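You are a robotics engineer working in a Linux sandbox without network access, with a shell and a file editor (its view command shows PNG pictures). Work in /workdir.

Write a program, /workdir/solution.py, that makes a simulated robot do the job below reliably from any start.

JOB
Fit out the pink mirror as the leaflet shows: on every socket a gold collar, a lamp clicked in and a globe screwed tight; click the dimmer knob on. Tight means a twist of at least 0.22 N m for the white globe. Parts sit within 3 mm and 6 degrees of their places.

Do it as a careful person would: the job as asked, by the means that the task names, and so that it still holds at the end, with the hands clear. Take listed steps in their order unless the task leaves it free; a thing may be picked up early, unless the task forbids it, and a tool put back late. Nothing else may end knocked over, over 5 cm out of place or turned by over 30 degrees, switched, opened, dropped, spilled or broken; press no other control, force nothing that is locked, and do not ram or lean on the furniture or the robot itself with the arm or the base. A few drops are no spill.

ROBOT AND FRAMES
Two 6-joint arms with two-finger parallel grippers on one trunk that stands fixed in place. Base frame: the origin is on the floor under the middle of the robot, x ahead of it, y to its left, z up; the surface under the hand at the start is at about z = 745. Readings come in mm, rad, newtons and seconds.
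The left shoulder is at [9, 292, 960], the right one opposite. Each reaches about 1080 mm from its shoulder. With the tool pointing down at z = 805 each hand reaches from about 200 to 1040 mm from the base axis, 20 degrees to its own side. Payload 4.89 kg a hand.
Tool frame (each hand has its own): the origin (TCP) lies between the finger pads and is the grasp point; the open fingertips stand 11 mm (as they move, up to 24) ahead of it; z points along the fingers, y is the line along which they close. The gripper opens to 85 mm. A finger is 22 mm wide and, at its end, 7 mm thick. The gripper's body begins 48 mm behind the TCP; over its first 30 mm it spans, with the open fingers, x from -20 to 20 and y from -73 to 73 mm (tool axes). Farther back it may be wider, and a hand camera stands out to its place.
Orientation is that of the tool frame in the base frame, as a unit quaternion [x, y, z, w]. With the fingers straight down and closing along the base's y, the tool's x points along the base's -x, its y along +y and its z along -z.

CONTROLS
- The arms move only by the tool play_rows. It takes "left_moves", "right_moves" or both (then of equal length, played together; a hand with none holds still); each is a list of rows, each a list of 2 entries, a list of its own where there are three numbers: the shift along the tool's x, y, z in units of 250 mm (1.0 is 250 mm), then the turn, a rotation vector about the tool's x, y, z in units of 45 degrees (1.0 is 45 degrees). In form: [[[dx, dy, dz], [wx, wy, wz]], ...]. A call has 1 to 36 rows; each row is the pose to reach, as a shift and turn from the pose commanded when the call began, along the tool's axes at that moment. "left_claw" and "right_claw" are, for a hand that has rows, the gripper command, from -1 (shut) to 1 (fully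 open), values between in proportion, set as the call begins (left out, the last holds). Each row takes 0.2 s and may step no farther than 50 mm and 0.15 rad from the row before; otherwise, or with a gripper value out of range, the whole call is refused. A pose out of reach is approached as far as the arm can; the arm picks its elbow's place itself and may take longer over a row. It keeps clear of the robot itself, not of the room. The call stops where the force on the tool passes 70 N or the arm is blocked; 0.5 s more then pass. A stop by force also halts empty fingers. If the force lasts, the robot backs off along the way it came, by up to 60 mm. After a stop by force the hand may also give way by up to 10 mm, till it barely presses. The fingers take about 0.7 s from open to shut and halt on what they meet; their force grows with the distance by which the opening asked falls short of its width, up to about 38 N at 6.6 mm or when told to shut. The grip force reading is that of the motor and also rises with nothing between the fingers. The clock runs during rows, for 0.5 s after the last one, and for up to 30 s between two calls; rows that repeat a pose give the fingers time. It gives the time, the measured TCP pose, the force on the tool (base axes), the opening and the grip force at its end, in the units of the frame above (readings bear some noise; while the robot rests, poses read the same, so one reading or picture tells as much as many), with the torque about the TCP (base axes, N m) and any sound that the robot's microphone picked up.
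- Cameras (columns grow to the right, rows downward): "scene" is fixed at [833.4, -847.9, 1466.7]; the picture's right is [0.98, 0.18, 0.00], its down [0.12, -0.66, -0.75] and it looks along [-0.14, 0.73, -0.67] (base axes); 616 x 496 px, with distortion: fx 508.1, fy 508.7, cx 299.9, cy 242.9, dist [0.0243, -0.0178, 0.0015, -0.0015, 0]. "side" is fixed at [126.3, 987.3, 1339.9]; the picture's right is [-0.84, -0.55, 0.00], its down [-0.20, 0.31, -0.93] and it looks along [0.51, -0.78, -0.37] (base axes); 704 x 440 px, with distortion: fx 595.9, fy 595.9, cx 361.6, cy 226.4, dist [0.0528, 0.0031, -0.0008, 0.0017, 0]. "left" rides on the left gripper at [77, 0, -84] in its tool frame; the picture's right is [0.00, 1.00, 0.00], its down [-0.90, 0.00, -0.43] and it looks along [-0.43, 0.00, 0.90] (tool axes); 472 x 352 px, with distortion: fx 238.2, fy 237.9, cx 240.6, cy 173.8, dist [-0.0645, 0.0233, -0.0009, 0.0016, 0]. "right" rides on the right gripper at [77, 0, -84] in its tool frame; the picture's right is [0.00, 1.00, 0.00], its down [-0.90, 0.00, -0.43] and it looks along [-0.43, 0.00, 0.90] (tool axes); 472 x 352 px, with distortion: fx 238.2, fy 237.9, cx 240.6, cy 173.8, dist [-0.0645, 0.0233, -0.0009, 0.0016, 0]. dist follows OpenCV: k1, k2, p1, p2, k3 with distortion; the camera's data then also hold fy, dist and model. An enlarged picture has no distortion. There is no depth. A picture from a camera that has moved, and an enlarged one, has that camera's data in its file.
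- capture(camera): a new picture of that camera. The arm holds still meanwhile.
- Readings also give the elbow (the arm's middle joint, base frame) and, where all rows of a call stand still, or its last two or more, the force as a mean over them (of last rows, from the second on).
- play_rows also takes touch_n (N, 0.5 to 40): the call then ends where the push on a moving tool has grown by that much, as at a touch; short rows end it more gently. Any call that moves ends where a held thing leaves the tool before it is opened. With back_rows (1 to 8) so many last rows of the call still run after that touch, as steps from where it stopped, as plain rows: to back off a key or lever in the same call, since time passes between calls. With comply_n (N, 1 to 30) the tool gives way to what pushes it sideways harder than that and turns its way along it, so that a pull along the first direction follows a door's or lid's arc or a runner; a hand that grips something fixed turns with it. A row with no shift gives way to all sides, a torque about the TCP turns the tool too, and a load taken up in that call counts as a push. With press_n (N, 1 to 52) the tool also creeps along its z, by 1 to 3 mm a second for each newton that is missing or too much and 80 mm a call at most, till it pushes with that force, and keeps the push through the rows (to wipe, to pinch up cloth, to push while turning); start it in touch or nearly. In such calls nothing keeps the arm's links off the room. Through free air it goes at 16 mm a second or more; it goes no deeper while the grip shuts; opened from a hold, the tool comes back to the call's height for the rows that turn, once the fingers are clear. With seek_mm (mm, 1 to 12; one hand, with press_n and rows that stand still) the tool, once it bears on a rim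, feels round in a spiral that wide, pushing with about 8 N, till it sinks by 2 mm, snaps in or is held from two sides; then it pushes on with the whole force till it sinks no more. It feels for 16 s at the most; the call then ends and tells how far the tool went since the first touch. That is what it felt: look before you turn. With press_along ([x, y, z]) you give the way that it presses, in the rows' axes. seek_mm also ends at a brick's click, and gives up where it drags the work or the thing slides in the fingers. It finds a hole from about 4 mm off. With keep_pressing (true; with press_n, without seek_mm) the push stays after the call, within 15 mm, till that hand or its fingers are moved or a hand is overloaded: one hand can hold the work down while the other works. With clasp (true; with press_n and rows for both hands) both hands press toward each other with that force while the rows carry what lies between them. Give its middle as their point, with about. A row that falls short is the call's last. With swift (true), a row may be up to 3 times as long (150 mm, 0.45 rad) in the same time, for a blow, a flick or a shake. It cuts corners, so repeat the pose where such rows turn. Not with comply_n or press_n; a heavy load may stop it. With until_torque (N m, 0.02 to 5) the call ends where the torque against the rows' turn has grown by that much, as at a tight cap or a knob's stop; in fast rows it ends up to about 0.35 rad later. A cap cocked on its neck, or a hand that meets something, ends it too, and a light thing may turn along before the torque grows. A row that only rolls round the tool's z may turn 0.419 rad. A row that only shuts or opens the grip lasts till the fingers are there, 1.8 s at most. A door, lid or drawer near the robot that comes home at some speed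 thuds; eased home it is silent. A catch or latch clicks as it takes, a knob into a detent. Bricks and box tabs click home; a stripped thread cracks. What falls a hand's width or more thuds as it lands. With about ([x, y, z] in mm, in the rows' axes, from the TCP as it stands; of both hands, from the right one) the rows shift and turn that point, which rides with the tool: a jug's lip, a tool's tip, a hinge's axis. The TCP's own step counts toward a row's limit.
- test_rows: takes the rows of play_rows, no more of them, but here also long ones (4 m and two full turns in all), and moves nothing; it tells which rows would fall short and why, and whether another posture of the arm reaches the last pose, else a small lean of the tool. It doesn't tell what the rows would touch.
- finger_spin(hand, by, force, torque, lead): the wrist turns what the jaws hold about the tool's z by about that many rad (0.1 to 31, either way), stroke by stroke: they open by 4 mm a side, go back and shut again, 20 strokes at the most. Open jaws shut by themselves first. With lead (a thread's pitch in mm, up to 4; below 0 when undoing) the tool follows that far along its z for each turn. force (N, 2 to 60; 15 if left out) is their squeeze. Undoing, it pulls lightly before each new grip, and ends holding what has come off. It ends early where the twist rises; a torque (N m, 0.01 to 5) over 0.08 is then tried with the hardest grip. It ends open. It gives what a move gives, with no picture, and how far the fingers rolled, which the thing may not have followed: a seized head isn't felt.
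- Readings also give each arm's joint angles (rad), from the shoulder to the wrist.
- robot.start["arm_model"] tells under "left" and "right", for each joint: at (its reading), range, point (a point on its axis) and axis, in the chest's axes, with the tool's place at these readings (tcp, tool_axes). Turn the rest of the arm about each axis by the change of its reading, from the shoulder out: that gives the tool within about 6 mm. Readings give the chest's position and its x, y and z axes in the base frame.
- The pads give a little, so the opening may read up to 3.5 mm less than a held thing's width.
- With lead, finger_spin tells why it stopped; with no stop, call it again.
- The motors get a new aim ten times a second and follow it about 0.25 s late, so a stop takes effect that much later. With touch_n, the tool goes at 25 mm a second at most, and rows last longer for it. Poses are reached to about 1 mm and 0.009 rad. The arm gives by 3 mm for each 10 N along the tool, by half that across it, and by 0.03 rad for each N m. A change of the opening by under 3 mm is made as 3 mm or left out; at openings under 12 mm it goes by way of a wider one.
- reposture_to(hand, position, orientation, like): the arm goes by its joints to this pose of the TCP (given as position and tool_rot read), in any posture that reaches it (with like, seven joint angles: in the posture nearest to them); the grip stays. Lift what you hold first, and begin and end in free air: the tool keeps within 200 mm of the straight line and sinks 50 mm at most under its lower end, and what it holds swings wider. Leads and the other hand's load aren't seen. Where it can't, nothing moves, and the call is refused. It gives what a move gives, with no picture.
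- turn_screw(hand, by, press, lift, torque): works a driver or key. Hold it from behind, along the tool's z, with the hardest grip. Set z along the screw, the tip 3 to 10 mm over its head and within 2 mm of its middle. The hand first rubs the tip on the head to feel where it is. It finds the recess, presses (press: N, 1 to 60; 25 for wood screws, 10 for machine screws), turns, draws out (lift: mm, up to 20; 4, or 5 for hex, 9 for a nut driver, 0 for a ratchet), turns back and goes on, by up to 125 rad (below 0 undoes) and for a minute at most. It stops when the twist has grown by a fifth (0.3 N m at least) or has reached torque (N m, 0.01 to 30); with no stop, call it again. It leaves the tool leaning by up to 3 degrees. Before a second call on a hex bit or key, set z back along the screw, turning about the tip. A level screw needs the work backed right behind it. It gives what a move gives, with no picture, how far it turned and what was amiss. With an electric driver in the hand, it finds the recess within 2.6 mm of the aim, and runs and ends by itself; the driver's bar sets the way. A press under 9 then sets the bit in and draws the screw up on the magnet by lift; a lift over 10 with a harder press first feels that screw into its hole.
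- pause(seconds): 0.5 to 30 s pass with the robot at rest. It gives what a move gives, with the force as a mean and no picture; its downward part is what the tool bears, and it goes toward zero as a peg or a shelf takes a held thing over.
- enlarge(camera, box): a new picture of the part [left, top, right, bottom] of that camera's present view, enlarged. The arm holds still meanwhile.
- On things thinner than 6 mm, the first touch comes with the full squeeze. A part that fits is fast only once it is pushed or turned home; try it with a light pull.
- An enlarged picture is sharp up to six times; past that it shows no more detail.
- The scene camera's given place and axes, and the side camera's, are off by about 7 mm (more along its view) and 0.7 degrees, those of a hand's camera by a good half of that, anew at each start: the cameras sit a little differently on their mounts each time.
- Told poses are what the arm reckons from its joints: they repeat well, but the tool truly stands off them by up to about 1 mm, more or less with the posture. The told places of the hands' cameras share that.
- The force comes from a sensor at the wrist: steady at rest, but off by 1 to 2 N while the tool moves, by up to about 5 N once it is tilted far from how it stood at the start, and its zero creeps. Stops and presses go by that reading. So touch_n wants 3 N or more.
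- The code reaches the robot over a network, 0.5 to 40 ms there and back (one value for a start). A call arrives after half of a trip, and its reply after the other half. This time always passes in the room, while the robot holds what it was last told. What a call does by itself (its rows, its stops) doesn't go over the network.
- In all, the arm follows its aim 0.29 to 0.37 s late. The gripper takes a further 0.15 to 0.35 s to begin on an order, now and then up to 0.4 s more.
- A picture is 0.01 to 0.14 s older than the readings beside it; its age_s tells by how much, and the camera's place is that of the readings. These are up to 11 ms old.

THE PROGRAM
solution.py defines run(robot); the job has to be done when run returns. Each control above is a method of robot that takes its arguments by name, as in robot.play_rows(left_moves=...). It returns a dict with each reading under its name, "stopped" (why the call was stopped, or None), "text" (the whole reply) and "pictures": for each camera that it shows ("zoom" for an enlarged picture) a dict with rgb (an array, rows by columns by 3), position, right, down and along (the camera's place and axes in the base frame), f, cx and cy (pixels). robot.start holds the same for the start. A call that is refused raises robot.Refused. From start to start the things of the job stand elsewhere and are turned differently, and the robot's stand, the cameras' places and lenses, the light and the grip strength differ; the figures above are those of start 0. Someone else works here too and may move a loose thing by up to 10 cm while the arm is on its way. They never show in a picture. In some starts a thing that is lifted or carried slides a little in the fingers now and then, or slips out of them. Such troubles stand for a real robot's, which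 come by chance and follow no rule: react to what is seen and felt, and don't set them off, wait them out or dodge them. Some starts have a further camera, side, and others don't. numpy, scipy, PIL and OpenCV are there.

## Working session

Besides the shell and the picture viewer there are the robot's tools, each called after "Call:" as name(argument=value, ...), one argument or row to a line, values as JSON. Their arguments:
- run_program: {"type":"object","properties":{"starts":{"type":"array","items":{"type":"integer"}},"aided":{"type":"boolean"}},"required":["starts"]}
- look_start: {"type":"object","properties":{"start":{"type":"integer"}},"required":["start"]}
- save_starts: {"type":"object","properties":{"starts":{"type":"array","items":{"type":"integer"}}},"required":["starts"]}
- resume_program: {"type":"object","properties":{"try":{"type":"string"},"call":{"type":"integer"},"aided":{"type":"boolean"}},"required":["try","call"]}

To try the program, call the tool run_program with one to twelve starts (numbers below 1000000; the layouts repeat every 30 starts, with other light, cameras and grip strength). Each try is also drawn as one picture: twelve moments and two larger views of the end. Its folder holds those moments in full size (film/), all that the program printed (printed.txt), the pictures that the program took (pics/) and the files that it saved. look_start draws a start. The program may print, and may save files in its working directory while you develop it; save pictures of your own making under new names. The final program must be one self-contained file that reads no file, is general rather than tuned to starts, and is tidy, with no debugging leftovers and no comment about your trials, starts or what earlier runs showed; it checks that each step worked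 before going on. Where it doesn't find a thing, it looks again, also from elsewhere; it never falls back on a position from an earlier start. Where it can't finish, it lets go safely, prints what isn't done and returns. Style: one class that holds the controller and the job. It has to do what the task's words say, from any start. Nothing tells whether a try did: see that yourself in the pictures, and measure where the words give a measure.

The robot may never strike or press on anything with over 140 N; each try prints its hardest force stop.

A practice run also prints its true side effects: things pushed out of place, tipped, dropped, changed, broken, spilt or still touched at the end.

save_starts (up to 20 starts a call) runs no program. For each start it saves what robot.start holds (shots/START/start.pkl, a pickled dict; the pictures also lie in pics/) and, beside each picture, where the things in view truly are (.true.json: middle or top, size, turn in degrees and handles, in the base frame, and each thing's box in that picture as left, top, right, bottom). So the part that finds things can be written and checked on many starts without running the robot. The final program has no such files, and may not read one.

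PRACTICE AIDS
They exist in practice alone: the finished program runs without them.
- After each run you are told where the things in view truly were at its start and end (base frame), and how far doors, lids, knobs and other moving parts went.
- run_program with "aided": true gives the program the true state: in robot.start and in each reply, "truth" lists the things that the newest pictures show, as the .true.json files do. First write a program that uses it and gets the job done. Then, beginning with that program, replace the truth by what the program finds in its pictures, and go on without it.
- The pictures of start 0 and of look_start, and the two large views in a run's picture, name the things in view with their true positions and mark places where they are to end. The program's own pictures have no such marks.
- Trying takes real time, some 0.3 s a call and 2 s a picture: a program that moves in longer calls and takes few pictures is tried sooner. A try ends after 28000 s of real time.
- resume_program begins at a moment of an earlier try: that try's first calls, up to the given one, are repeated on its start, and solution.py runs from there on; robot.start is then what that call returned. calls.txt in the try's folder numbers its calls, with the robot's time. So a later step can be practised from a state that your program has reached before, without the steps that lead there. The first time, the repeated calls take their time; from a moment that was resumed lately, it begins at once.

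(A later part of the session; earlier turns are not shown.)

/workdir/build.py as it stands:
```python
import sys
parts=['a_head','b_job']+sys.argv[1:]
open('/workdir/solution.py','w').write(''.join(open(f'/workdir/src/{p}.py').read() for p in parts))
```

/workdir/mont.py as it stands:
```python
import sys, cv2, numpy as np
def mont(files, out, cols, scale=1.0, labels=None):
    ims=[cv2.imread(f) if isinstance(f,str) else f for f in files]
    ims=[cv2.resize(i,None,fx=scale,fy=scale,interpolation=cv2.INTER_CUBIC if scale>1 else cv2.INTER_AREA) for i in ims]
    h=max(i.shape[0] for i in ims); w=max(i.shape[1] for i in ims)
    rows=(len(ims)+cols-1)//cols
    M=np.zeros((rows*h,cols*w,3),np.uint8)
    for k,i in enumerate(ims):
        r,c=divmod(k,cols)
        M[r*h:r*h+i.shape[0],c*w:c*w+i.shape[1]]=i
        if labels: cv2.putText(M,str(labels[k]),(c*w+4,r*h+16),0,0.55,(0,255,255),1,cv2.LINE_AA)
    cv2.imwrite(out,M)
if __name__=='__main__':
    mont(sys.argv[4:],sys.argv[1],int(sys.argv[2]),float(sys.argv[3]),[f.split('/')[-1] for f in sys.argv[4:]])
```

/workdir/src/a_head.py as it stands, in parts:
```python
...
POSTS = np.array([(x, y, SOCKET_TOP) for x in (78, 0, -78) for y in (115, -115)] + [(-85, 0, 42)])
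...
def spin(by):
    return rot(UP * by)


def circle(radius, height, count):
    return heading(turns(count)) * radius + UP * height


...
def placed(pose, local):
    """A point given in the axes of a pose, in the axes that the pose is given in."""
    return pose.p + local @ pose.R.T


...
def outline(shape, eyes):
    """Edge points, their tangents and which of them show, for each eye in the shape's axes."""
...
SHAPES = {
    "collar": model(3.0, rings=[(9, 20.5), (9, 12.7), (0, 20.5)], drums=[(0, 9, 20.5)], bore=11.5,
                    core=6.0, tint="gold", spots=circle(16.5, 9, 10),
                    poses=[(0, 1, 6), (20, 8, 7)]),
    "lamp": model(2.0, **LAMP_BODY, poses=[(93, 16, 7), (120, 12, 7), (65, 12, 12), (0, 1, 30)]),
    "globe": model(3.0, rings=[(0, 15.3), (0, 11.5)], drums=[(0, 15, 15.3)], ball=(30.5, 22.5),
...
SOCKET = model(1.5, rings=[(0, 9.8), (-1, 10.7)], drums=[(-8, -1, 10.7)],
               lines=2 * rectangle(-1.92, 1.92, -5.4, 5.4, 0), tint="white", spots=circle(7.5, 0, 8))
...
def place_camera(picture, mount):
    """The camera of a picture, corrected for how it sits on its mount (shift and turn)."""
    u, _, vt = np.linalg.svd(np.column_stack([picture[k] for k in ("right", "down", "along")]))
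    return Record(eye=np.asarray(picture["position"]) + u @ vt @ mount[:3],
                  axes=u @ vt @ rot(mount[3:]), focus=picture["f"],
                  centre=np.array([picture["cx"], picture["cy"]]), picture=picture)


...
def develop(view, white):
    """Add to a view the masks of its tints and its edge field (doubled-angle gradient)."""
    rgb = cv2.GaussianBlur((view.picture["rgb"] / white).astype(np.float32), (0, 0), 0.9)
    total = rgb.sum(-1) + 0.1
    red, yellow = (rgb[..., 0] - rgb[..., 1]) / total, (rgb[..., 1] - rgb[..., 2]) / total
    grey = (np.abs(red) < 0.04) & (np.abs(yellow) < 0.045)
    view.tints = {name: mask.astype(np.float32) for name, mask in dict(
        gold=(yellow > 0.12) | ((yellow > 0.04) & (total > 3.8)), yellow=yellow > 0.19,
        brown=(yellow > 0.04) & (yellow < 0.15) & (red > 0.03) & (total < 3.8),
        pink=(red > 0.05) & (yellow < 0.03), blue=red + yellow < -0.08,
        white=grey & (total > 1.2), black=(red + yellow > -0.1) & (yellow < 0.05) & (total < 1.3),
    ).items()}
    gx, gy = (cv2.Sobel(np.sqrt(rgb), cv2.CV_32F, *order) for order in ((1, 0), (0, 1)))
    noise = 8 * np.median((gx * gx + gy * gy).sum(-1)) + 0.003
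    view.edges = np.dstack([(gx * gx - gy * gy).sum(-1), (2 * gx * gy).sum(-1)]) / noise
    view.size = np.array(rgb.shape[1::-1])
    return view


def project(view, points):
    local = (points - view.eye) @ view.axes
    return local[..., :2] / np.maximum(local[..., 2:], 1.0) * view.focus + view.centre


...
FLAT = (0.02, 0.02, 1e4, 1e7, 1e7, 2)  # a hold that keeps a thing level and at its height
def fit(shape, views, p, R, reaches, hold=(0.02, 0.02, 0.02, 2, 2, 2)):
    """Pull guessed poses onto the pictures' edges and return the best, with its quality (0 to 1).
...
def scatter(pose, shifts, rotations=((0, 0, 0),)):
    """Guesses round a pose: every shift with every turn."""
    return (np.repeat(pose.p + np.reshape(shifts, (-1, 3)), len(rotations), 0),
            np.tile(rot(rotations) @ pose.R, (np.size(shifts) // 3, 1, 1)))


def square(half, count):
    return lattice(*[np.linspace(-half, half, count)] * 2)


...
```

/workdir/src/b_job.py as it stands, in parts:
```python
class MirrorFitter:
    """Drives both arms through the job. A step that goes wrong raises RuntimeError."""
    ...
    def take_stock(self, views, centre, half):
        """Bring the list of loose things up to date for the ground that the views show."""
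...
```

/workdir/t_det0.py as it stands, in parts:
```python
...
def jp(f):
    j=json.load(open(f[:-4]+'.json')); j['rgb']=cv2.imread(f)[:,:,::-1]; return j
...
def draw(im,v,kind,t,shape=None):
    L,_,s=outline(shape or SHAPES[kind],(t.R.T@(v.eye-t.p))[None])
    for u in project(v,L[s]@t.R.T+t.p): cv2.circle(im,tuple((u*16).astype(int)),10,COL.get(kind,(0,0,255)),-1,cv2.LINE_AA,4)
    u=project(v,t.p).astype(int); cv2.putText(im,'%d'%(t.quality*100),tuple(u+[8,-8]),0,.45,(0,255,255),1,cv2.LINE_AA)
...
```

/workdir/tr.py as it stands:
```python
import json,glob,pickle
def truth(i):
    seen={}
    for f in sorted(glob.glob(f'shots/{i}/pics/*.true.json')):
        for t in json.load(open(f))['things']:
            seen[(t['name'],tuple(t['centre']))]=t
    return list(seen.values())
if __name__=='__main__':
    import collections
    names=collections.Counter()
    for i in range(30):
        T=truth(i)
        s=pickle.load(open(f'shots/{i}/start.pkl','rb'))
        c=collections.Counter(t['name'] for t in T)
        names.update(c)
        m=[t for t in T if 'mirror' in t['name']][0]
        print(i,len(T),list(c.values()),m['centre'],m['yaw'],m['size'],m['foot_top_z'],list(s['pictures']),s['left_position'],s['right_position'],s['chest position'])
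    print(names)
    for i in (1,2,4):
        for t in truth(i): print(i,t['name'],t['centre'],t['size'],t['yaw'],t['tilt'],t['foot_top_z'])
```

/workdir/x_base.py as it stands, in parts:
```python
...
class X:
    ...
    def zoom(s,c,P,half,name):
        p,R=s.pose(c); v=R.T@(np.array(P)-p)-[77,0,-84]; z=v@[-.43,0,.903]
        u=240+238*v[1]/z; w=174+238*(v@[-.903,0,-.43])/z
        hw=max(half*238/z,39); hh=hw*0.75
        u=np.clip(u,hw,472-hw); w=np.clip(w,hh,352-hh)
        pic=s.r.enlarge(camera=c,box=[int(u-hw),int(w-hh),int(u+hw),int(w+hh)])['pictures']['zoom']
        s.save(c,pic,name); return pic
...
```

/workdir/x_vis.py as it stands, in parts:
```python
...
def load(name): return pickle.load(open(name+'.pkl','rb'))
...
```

```bash
cd /workdir; head -50 runs/012_start2/log.txt | cut -c1-200; python3 - <<'E'
import re
L=open('runs/012_start2/log.txt').read().split('\n'); r=sum(float(re.search(r' r([\d.]+) ',l).group(1)) for l in L if l); print('moves real',r,len(L))
E
ls runs/012_start1/pics | tail -30 | tr '\n' ' '; nproc; uptime
```

```text
   #1 t2.5 r2.0 play_ l n4 {'left_claw': 1.0} p[430.5, 229.5, 1084.7] F[-0.3, -0.5, -0.5] T[0.09, -0.06, 0.02] w85.2 q6 0.17  
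   #2 t4.3 r2.1 play_ r n6 {'right_claw': 1.0} p[429.4, -230.3, 1083.8] F[0.3, 0.0, 0.4] T[0.0, 0.04, 0.02] w85.2 q6 0.17  
   #7 t7.1 r2.3 play_ r n8  p[379.7, -500.4, 959.7] F[0.3, 0.2, 0.9] T[-0.04, 0.05, 0.0] w85.2 q6 -0.42  
   #8 t12.0 r4.8 play_ l n21 {'left_claw': 1.0} p[647.5, -4.0, 910.1] F[-0.3, 0.3, 0.3] T[-0.04, -0.04, 0.0] w85.2 q6 -1.87  
   #12 t17.0 r4.3 play_ l n16 {'left_claw': 1.0} p[662.4, -2.3, 1000.1] F[-0.1, 0.0, 0.1] T[0.02, -0.03, -0.01] w85.2 q6 -0.18  
   #16 t19.2 r1.7 play_ l n6 {'left_claw': 1.0} p[662.3, -2.3, 910.0] F[-0.2, 0.2, 0.6] T[-0.02, -0.02, 0.01] w85.2 q6 -0.18  
   #20 t23.4 r3.7 play_ l n16 {'left_claw': 1.0} p[659.1, 12.8, 909.8] F[0.0, -0.4, 0.4] T[0.08, -0.01, 0.01] w85.2 q6 1.50  
   #23 t27.2 r3.7 play_ l n14 {'left_claw': -1.0} p[663.6, 36.7, 844.0] F[0.0, 0.1, 0.2] T[-0.01, 0.01, 0.0] w0.0 q6 -0.19  
   #24 t30.2 r4.6 play_ l n16 {'touch_n': 5} p[664.0, 36.7, 828.0] F[-0.5, -0.2, 0.9] T[0.03, -0.07, 0.01] w0.0 q6 -0.19 stopped in row 12 (left hand): the force on the tool changed by as much as was 
   #25 t33.9 r4.7 play_ l n15  p[380.6, 500.0, 961.1] F[0.1, -0.4, 0.2] T[0.06, 0.02, -0.01] w0.0 q6 -0.42  
   #26 t37.6 r3.4 play_ r n15 {'right_claw': 1.0} p[644.6, -87.9, 908.7] F[0.5, -0.4, 0.3] T[0.06, 0.05, 0.0] w85.2 q6 1.48  
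   #29 t41.7 r3.8 play_ r n16 {'right_claw': 1.0} p[649.3, -73.4, 998.2] F[1.0, 0.3, -0.8] T[-0.04, 0.13, -0.03] w85.2 q6 -0.20  
   #34 t44.0 r1.6 play_ r n6 {'right_claw': 1.0} p[649.3, -73.4, 908.6] F[0.0, -0.2, 0.7] T[0.02, -0.02, 0.0] w85.2 q6 -0.20  
   #38 t48.2 r3.0 play_ r n16 {'right_claw': 1.0} p[634.6, -70.2, 908.7] F[0.2, -0.3, 0.2] T[0.03, 0.03, -0.01] w85.2 q6 -1.88  
   #42 t52.5 r4.0 play_ r n16 {'right_claw': -1.0} p[633.8, -117.2, 847.7] F[-0.2, -0.3, 0.8] T[0.04, -0.05, 0.0] w0.0 q6 -0.21  
   #43 t55.8 r4.6 play_ r n16 {'touch_n': 5} p[634.0, -117.1, 827.9] F[-0.4, 0.3, 1.3] T[-0.04, -0.05, 0.0] w0.0 q6 -0.21 stopped in row 14 (right hand): the force on the tool changed by as much as wa
   #44 t59.2 r4.4 play_ r n13  p[377.5, -498.2, 959.8] F[0.7, -0.1, -0.2] T[0.0, 0.1, -0.01] w0.0 q6 -0.41  
   #45 t62.5 r2.9 play_ l n13 {'left_claw': 1.0} p[545.6, 62.7, 1001.0] F[-0.3, -0.2, 0.5] T[0.02, -0.03, 0.0] w85.2 q6 -0.22  
   #47 t65.6 r2.5 play_ l n8 {'left_claw': 1.0} p[746.5, 63.1, 1001.2] F[-0.6, 0.1, 0.0] T[0.0, -0.08, 0.0] w85.2 q6 -0.17  
   #49 t68.3 r2.2 play_ l n6 {'left_claw': 1.0} p[854.0, 96.5, 1001.3] F[-0.2, -0.1, 0.3] T[0.02, -0.02, -0.01] w85.2 q6 -0.16  
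   #51 t71.6 r2.8 play_ l n9 {'left_claw': 1.0} p[929.4, 369.1, 998.8] F[-0.4, 0.1, 0.3] T[-0.01, -0.06, 0.0] w85.2 q6 -0.15  
   #53 t74.7 r2.2 play_ l n7 {'left_claw': 1.0} p[747.4, 367.2, 999.1] F[-0.3, 0.0, 0.3] T[-0.01, -0.05, -0.01] w85.2 q6 -0.19  
   #55 t77.7 r1.8 play_ l n8 {'left_claw': 1.0} p[547.9, 366.7, 999.5] F[0.0, -0.3, 0.1] T[0.05, 0.0, 0.01] w85.2 q6 -0.27  
   #57 t80.3 r2.3 play_ l n6  p[378.4, 498.1, 958.9] F[-0.2, -0.1, 0.4] T[0.04, -0.04, 0.01] w85.2 q6 -0.41  
   #58 t83.0 r2.2 play_ r n10 {'right_claw': 1.0} p[546.3, -248.2, 999.8] F[0.2, -0.3, 0.3] T[0.03, 0.02, -0.01] w85.2 q6 -0.25  
   #60 t86.0 r2.4 play_ r n8 {'right_claw': 1.0} p[746.4, -250.0, 1000.2] F[-0.6, -0.4, 0.3] T[0.06, -0.08, 0.0] w85.2 q6 -0.18  
   #62 t89.0 r2.5 play_ r n7 {'right_claw': 1.0} p[912.5, -255.5, 1000.2] F[0.4, 0.1, -0.1] T[-0.02, 0.06, 0.0] w85.2 q6 -0.15  
   #64 t92.5 r3.0 play_ r n10 {'right_claw': 1.0} p[920.5, -551.1, 999.7] F[0.2, -0.2, 0.6] T[0.01, 0.04, -0.02] w85.2 q6 -0.15  
   #66 t95.4 r2.3 play_ r n7 {'right_claw': 1.0} p[745.7, -553.1, 1000.5] F[0.2, -0.7, 0.1] T[0.11, 0.03, 0.01] w85.2 q6 -0.19  
   #68 t98.5 r2.7 play_ r n8 {'right_claw': 1.0} p[545.3, -552.7, 1000.4] F[1.2, 0.0, 0.0] T[0.0, 0.17, 0.0] w85.2 q6 -0.27  
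   #70 t101.8 r2.7 play_ r n9 {'right_claw': 1.0} p[773.5, -576.9, 906.4] F[-0.8, -0.9, 0.8] T[0.12, -0.11, 0.0] w85.2 q6 -0.24  
   #72 t103.7 r1.7 play_ r n6 {'right_claw': 1.0} p[787.6, -488.0, 906.1] F[0.0, -0.4, 0.8] T[0.06, 0.0, -0.01] w85.2 q6 -0.12  
   #74 t106.3 r2.1 play_ r n7 {'right_claw': 1.0} p[704.6, -552.6, 906.3] F[0.3, -0.1, 0.6] T[0.02, 0.05, 0.0] w85.2 q6 -0.27  
   #76 t108.2 r1.6 play_ r n6 {'right_claw': 1.0} p[717.6, -463.8, 906.3] F[0.4, -0.1, 0.2] T[0.03, 0.05, 0.0] w85.2 q6 -0.13  
   #78 t110.7 r1.6 play_ r n7 {'right_claw': 1.0} p[818.9, -494.5, 915.1] F[0.0, -0.4, 0.0] T[0.06, -0.01, -0.01] w85.2 q6 -0.23  
   #80 t112.4 r1.4 play_ r n5 {'right_claw': 1.0} p[822.8, -404.8, 915.4] F[0.1, -0.6, 0.1] T[0.09, 0.01, -0.01] w85.2 q6 -0.11  
   #82 t114.9 r1.6 play_ r n6 {'right_claw': 1.0} p[956.0, -439.4, 906.2] F[-0.4, -0.4, -0.1] T[0.05, -0.05, 0.0] w85.2 q6 -0.19  
   #84 t116.8 r1.5 play_ r n6 {'right_claw': 1.0} p[954.2, -349.1, 906.0] F[0.2, 0.1, 0.3] T[-0.02, 0.03, 0.0] w85.2 q6 -0.09  
   #86 t119.5 r2.0 play_ r n8 {'right_claw': 1.0} p[796.3, -421.7, 915.3] F[0.0, -0.4, 0.4] T[0.07, 0.01, -0.01] w85.2 q6 -0.24  
   #88 t121.2 r1.4 play_ r n5 {'right_claw': 1.0} p[791.3, -332.2, 915.1] F[0.5, -0.2, 1.0] T[0.02, 0.06, -0.01] w85.2 q6 -0.11  
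   #90 t123.6 r2.1 play_ r n7 {'right_claw': 1.0} p[668.9, -408.5, 915.3] F[0.4, 0.1, 0.5] T[0.0, 0.05, -0.01] w85.2 q6 -0.29  
   #92 t125.4 r1.3 play_ r n5 {'right_claw': 1.0} p[661.3, -318.4, 914.7] F[0.1, -0.4, -0.3] T[0.07, 0.01, 0.01] w85.2 q6 -0.14  
   #94 t128.3 r2.1 play_ r n10 {'right_claw': 1.0} p[944.4, -387.2, 906.7] F[0.6, -0.3, 0.8] T[0.05, 0.08, -0.02] w85.2 q6 -0.19  
   #96 t130.3 r1.7 play_ r n6 {'right_claw': 1.0} p[938.5, -312.2, 906.0] F[0.7, -0.2, 0.2] T[0.03, 0.08, 0.01] w85.2 q6 -0.10  
   #98 t132.9 r2.2 play_ r n8 {'right_claw': 1.0} p[807.0, -331.0, 914.8] F[0.6, -0.6, -0.1] T[0.08, 0.09, 0.0] w85.2 q6 -0.23  
   #100 t134.7 r1.3 play_ r n5 {'right_claw': 1.0} p[791.3, -242.3, 915.1] F[0.2, 0.1, -0.1] T[-0.02, 0.02, 0.0] w85.2 q6 -0.12  
   #102 t136.9 r1.8 play_ r n6 {'right_claw': 1.0} p[868.7, -314.9, 915.2] F[0.3, -0.4, -0.5] T[0.05, 0.04, -0.01] w85.2 q6 -0.21  
   #104 t138.6 r1.4 play_ r n5 {'right_claw': 1.0} p[852.4, -226.3, 914.9] F[0.0, 0.0, -0.3] T[0.0, -0.01, 0.0] w85.2 q6 -0.10  
   #106 t142.2 r3.1 play_ r n13  p[378.4, -498.2, 959.3] F[0.2, 0.1, 0.0] T[0.0, 0.04, -0.01] w85.2 q6 -0.41  
   #107 t146.1 r3.2 play_ l n16 {'left_claw': 1.0} p[604.2, -64.0, 915.8] F[-0.2, 0.8, 0.0] T[-0.11, -0.03, 0.0] w85.2 q6 -0.12  
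moves real 183.5 82
026_zoom.json 026_zoom.png 027_zoom.json 027_zoom.png 034_zoom.json 034_zoom.png 035_zoom.json 035_zoom.png 036_zoom.json 036_zoom.png 038_zoom.json 038_zoom.png 039_zoom.json 039_zoom.png 040_zoom.json 040_zoom.png 041_zoom.json 041_zoom.png 044_zoom.json 044_zoom.png 045_zoom.json 045_zoom.png 046_zoom.json 046_zoom.png 048_zoom.json 048_zoom.png 049_zoom.json 049_zoom.png 050_zoom.json 050_zoom.png 2
 17:06:22 up  1:14,  0 users,  load average: 0.01, 0.03, 0.00
```

```bash
cd /workdir; cat > /tmp/m.py <<'E'
import sys,glob,pickle; sys.path.insert(0,'/workdir')
from t_det0 import *
D=pickle.load(open('runs/012_start1/data.pkl','rb'))
ims=[]
for f in sorted(glob.glob('runs/012_start1/pics/*zoom.png'))[-24:]:
    n=int(f.split('/')[-1][:3]); pic=jp(f); h='left' if n<30 else 'right'
    v=develop(place_camera(pic,np.zeros(6)),D['arms'][h].white); im=pic['rgb'][:,:,::-1].copy()
    P=placed(D['mirror'],POSTS[:6]); k=np.argmin(np.linalg.norm(project(v,P)-v.size/2,axis=1))
    t=fit(SOCKET,[v],*scatter(Record(p=P[k],R=D['mirror'].R),square(12,7)),(4,2,1,.5),FLAT); draw(im,v,'s',t,SOCKET); ims.append(im)
mont(ims,'v/a.png',6,.65)
E
python3 /tmp/m.py
```

```text
(no output)
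```

View /workdir/v/a.png

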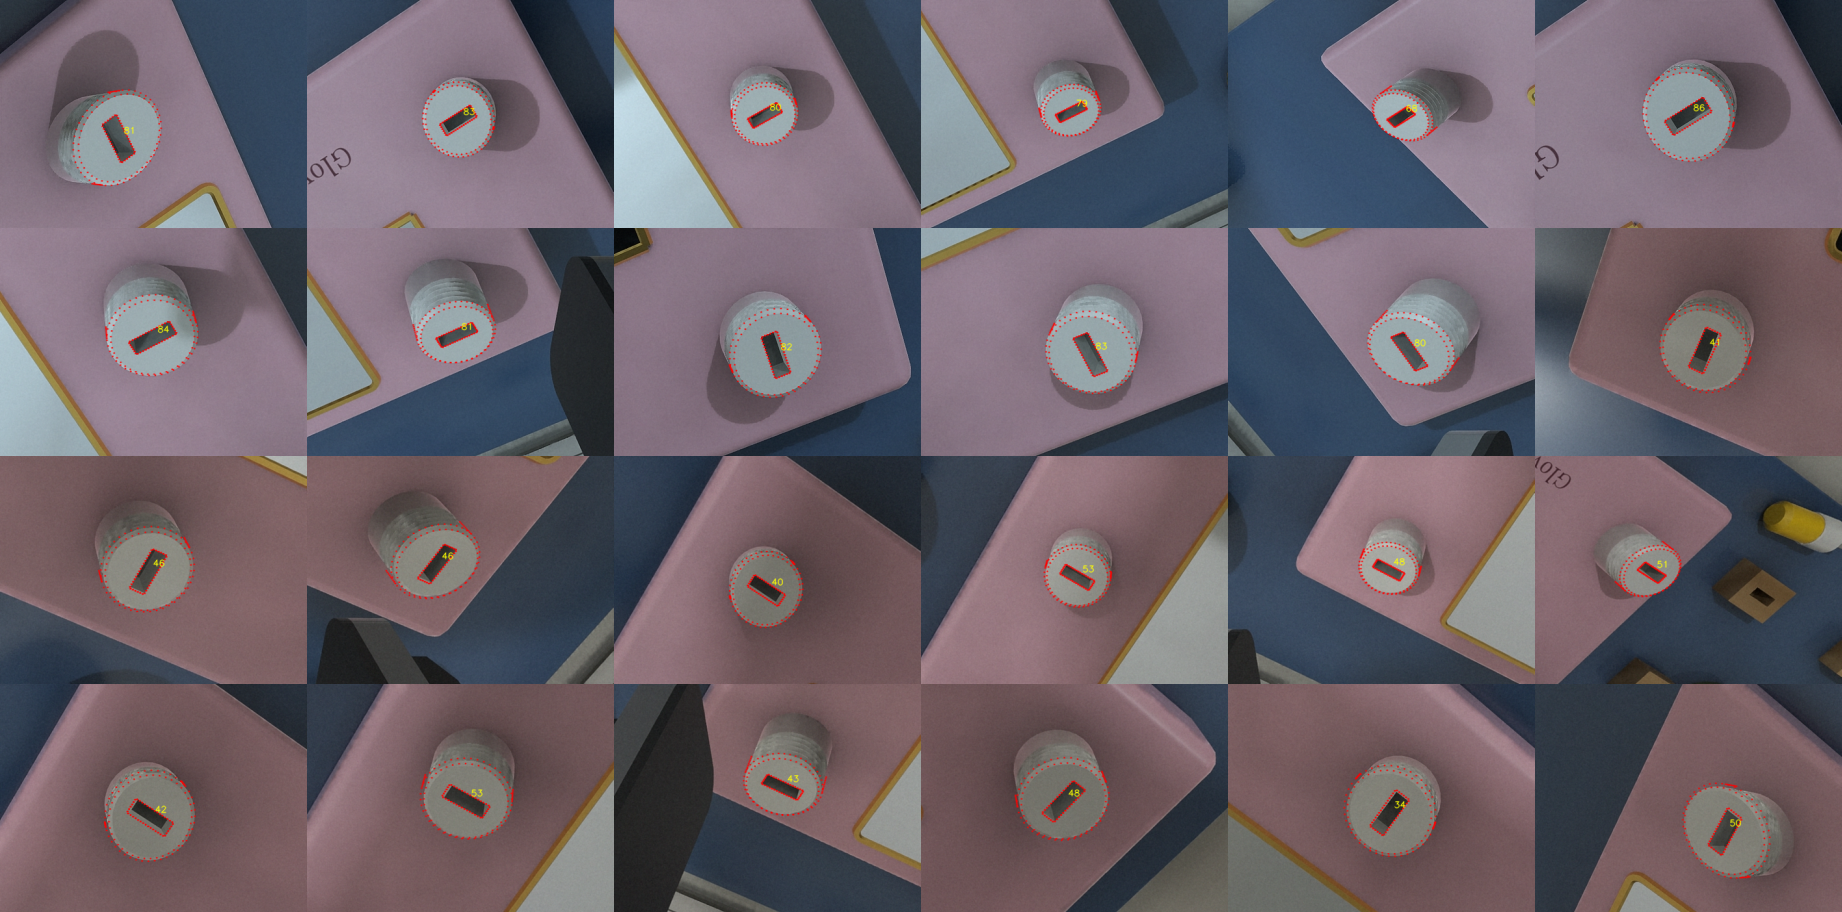

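```bash
cd /workdir; sed -i 's/rgb = cv2.GaussianBlur((view.picture\["rgb"\] \/ white).astype(np.float32), (0, 0), 0.9)/blur = np.interp(view.focus, [400, 1400], BLUR)\n    rgb = cv2.GaussianBlur((view.picture["rgb"] \/ white).astype(np.float32), (0, 0), blur)/' src/a_head.py; sed -i 's/^PITCH = /BLUR = [0.9, 1.8]\nPITCH = /' src/a_head.py
cat > /tmp/m.py <<'E'
import sys,glob,pickle; sys.path.insert(0,'/workdir')
from t_det0 import *
import a_head
for run in('012_start1','012_start2'):
  D=pickle.load(open(f'runs/{run}/data.pkl','rb')); P=placed(D['mirror'],POSTS[:6])
  pics=[jp(f) for f in sorted(glob.glob(f'runs/{run}/pics/*zoom.png'))]; pics=[p for p in pics if p['f']>1000]
  for b in(.9,1.4,1.8,2.4):
    a_head.BLUR[1]=b
    for h,ps in(('left',pics[:11]),('right',pics[-11:])):
        S=[];Q=[]
        for pic in ps:
            v=develop(place_camera(pic,np.zeros(6)),D['arms'][h].white)
            k=np.argmin(np.linalg.norm(project(v,P)-v.size/2,axis=1))
            t=fit(SOCKET,[v],*scatter(Record(p=P[k],R=D['mirror'].R),square(12,7)),(4,2,1,.5),FLAT); S.append((k,pic,project(v,t.p))); Q.append(t.quality)
        def miss(x):
            m=Record(p=D['mirror'].p+np.r_[x[6:8],0],R=spin(x[8])@D['mirror'].R); e=[]
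            for k,pic,uv in S:
                v=place_camera(pic,x[:6]); T=placed(m,POSTS[k]); e.append((project(v,T)-uv)*np.linalg.norm(T-v.eye)/v.focus)
            return np.r_[np.ravel(e),x[:3]/30,x[3:6]*15]
        r=least_squares(miss,np.zeros(9),loss='soft_l1',f_scale=.3)
        print(run,b,h,'q %.2f min %.2f'%(np.mean(Q),np.min(Q)),'rms %.3f max %.2f'%(r.fun[:-6].std(),abs(r.fun[:-6]).max()),np.round(r.x[:3],2).tolist(),np.round(np.degrees(r.x[3:6]),2).tolist())
E
python3 /tmp/m.py
```

```text
012_start1 0.9 left q 0.81 min 0.69 rms 0.045 max 0.11 [-1.09, -0.6, -2.37] [0.55, 0.27, 0.1]
012_start1 0.9 right q 0.47 min 0.35 rms 0.177 max 0.55 [-0.66, 0.39, -9.97] [0.12, -0.11, -0.05]
012_start1 1.4 left q 0.78 min 0.66 rms 0.045 max 0.11 [-1.09, -0.59, -2.36] [0.55, 0.27, 0.1]
012_start1 1.4 right q 0.45 min 0.37 rms 0.156 max 0.36 [-0.6, 0.37, -9.97] [0.12, -0.13, -0.04]
012_start1 1.8 left q 0.75 min 0.63 rms 0.045 max 0.12 [-1.08, -0.61, -2.36] [0.55, 0.27, 0.1]
012_start1 1.8 right q 0.43 min 0.33 rms 0.132 max 0.26 [-0.58, 0.27, -9.96] [0.09, -0.12, -0.04]
012_start1 2.4 left q 0.67 min 0.53 rms 0.038 max 0.11 [-1.09, -0.57, -2.4] [0.55, 0.27, 0.1]
012_start1 2.4 right q 0.39 min 0.30 rms 0.183 max 0.36 [-0.68, 0.16, -9.95] [0.07, -0.12, -0.04]
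012_start2 0.9 left q 0.75 min 0.67 rms 0.123 max 0.23 [4.31, 3.1, -1.63] [0.26, 0.24, -0.02]
012_start2 0.9 right q 0.53 min 0.35 rms 0.105 max 0.30 [-0.71, -5.16, 2.06] [-0.3, -0.41, -0.15]
012_start2 1.4 left q 0.74 min 0.66 rms 0.122 max 0.22 [4.3, 3.12, -1.63] [0.27, 0.24, -0.01]
012_start2 1.4 right q 0.51 min 0.29 rms 0.108 max 0.34 [-0.72, -5.29, 2.09] [-0.33, -0.41, -0.15]
012_start2 1.8 left q 0.71 min 0.62 rms 0.123 max 0.23 [4.29, 3.12, -1.62] [0.27, 0.24, -0.02]
012_start2 1.8 right q 0.49 min 0.27 rms 0.109 max 0.36 [-0.74, -5.3, 2.1] [-0.33, -0.4, -0.15]
012_start2 2.4 left q 0.62 min 0.47 rms 0.123 max 0.24 [4.27, 3.1, -1.65] [0.26, 0.24, -0.01]
012_start2 2.4 right q 0.45 min 0.25 rms 0.098 max 0.25 [-0.83, -5.33, 2.17] [-0.34, -0.39, -0.13]
```

```bash
cd /workdir; sed -i 's/np.interp(view.focus, \[400, 1400\], BLUR)/np.interp(view.focus, [400, 1400], [0.9, 1.3])/; /^BLUR = /d' src/a_head.py
cat > t_det.py <<'E'
import sys,pickle,time,os; sys.path.insert(0,'/workdir')
os.system('python3 /workdir/build.py dev && cp /workdir/solution.py /tmp/sol_t.py') if 0 else None
src=open('/workdir/src/a_head.py').read()+open('/workdir/src/b_job.py').read()
open('/tmp/sol_t.py','w').write(src); sys.path.insert(0,'/tmp')
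from sol_t import *
from mont import mont
from tr import truth
np.set_printoptions(precision=1,suppress=True,linewidth=200)
COL=dict(collar=(0,0,255),lamp=(255,0,255),globe=(0,0,255),knob=(0,255,0),holder=(255,255,0))
def draw(im,v,kind,t,shape=None):
    L,_,s=outline(shape or SHAPES[kind],(t.R.T@(v.eye-t.p))[None])[:3]
    for u in project(v,L[s>0]@t.R.T+t.p): cv2.circle(im,tuple((u*16).astype(int)),10,COL.get(kind,(0,0,255)),-1,cv2.LINE_AA,4)
    u=project(v,t.p).astype(int); cv2.putText(im,'%d'%(t.quality*100),tuple(u+[8,-8]),0,.55,(0,255,255),1,cv2.LINE_AA)
def job(D):
    j=MirrorFitter(Record(start=D['start']))
    for k in('arms','level','mat','mirror'): setattr(j,k,D[k])
    return j
def views(j,r): return [develop(place_camera(p,j.arms[r['hand']].mount),j.arms[r['hand']].white) for p in r['pics']]
if __name__=='__main__':
    D=pickle.load(open(f'runs/{sys.argv[1]}/data.pkl','rb')); j=job(D); ims=[]
    a,b=map(int,sys.argv[2:4])
    for r in D['rec'][a:b]:
        V=views(j,r); j.things=[]; t0=time.time(); j.take_stock(V,r['centre'],r['half']); im=V[0].picture['rgb'][:,:,::-1].copy(); print('%.1f'%(time.time()-t0),end=' ')
        for t in j.things: draw(im,V[0],t.kind,t)
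        ims.append(im)
    mont(ims,'v/a.png',4,1)
E
python3 t_det.py 012_start2 0 12; cp v/a.png v/b.png; python3 t_det.py 012_start2 14 30
```

```text
0.8 0.7 0.6 0.8 0.6 0.5 0.5 0.6 0.6 0.6 0.7 0.6 0.4 0.3 0.3 0.2 0.3 0.3 0.3 0.2 0.4 0.4 0.3 0.3 0.4 0.3 0.4 0.3 
```

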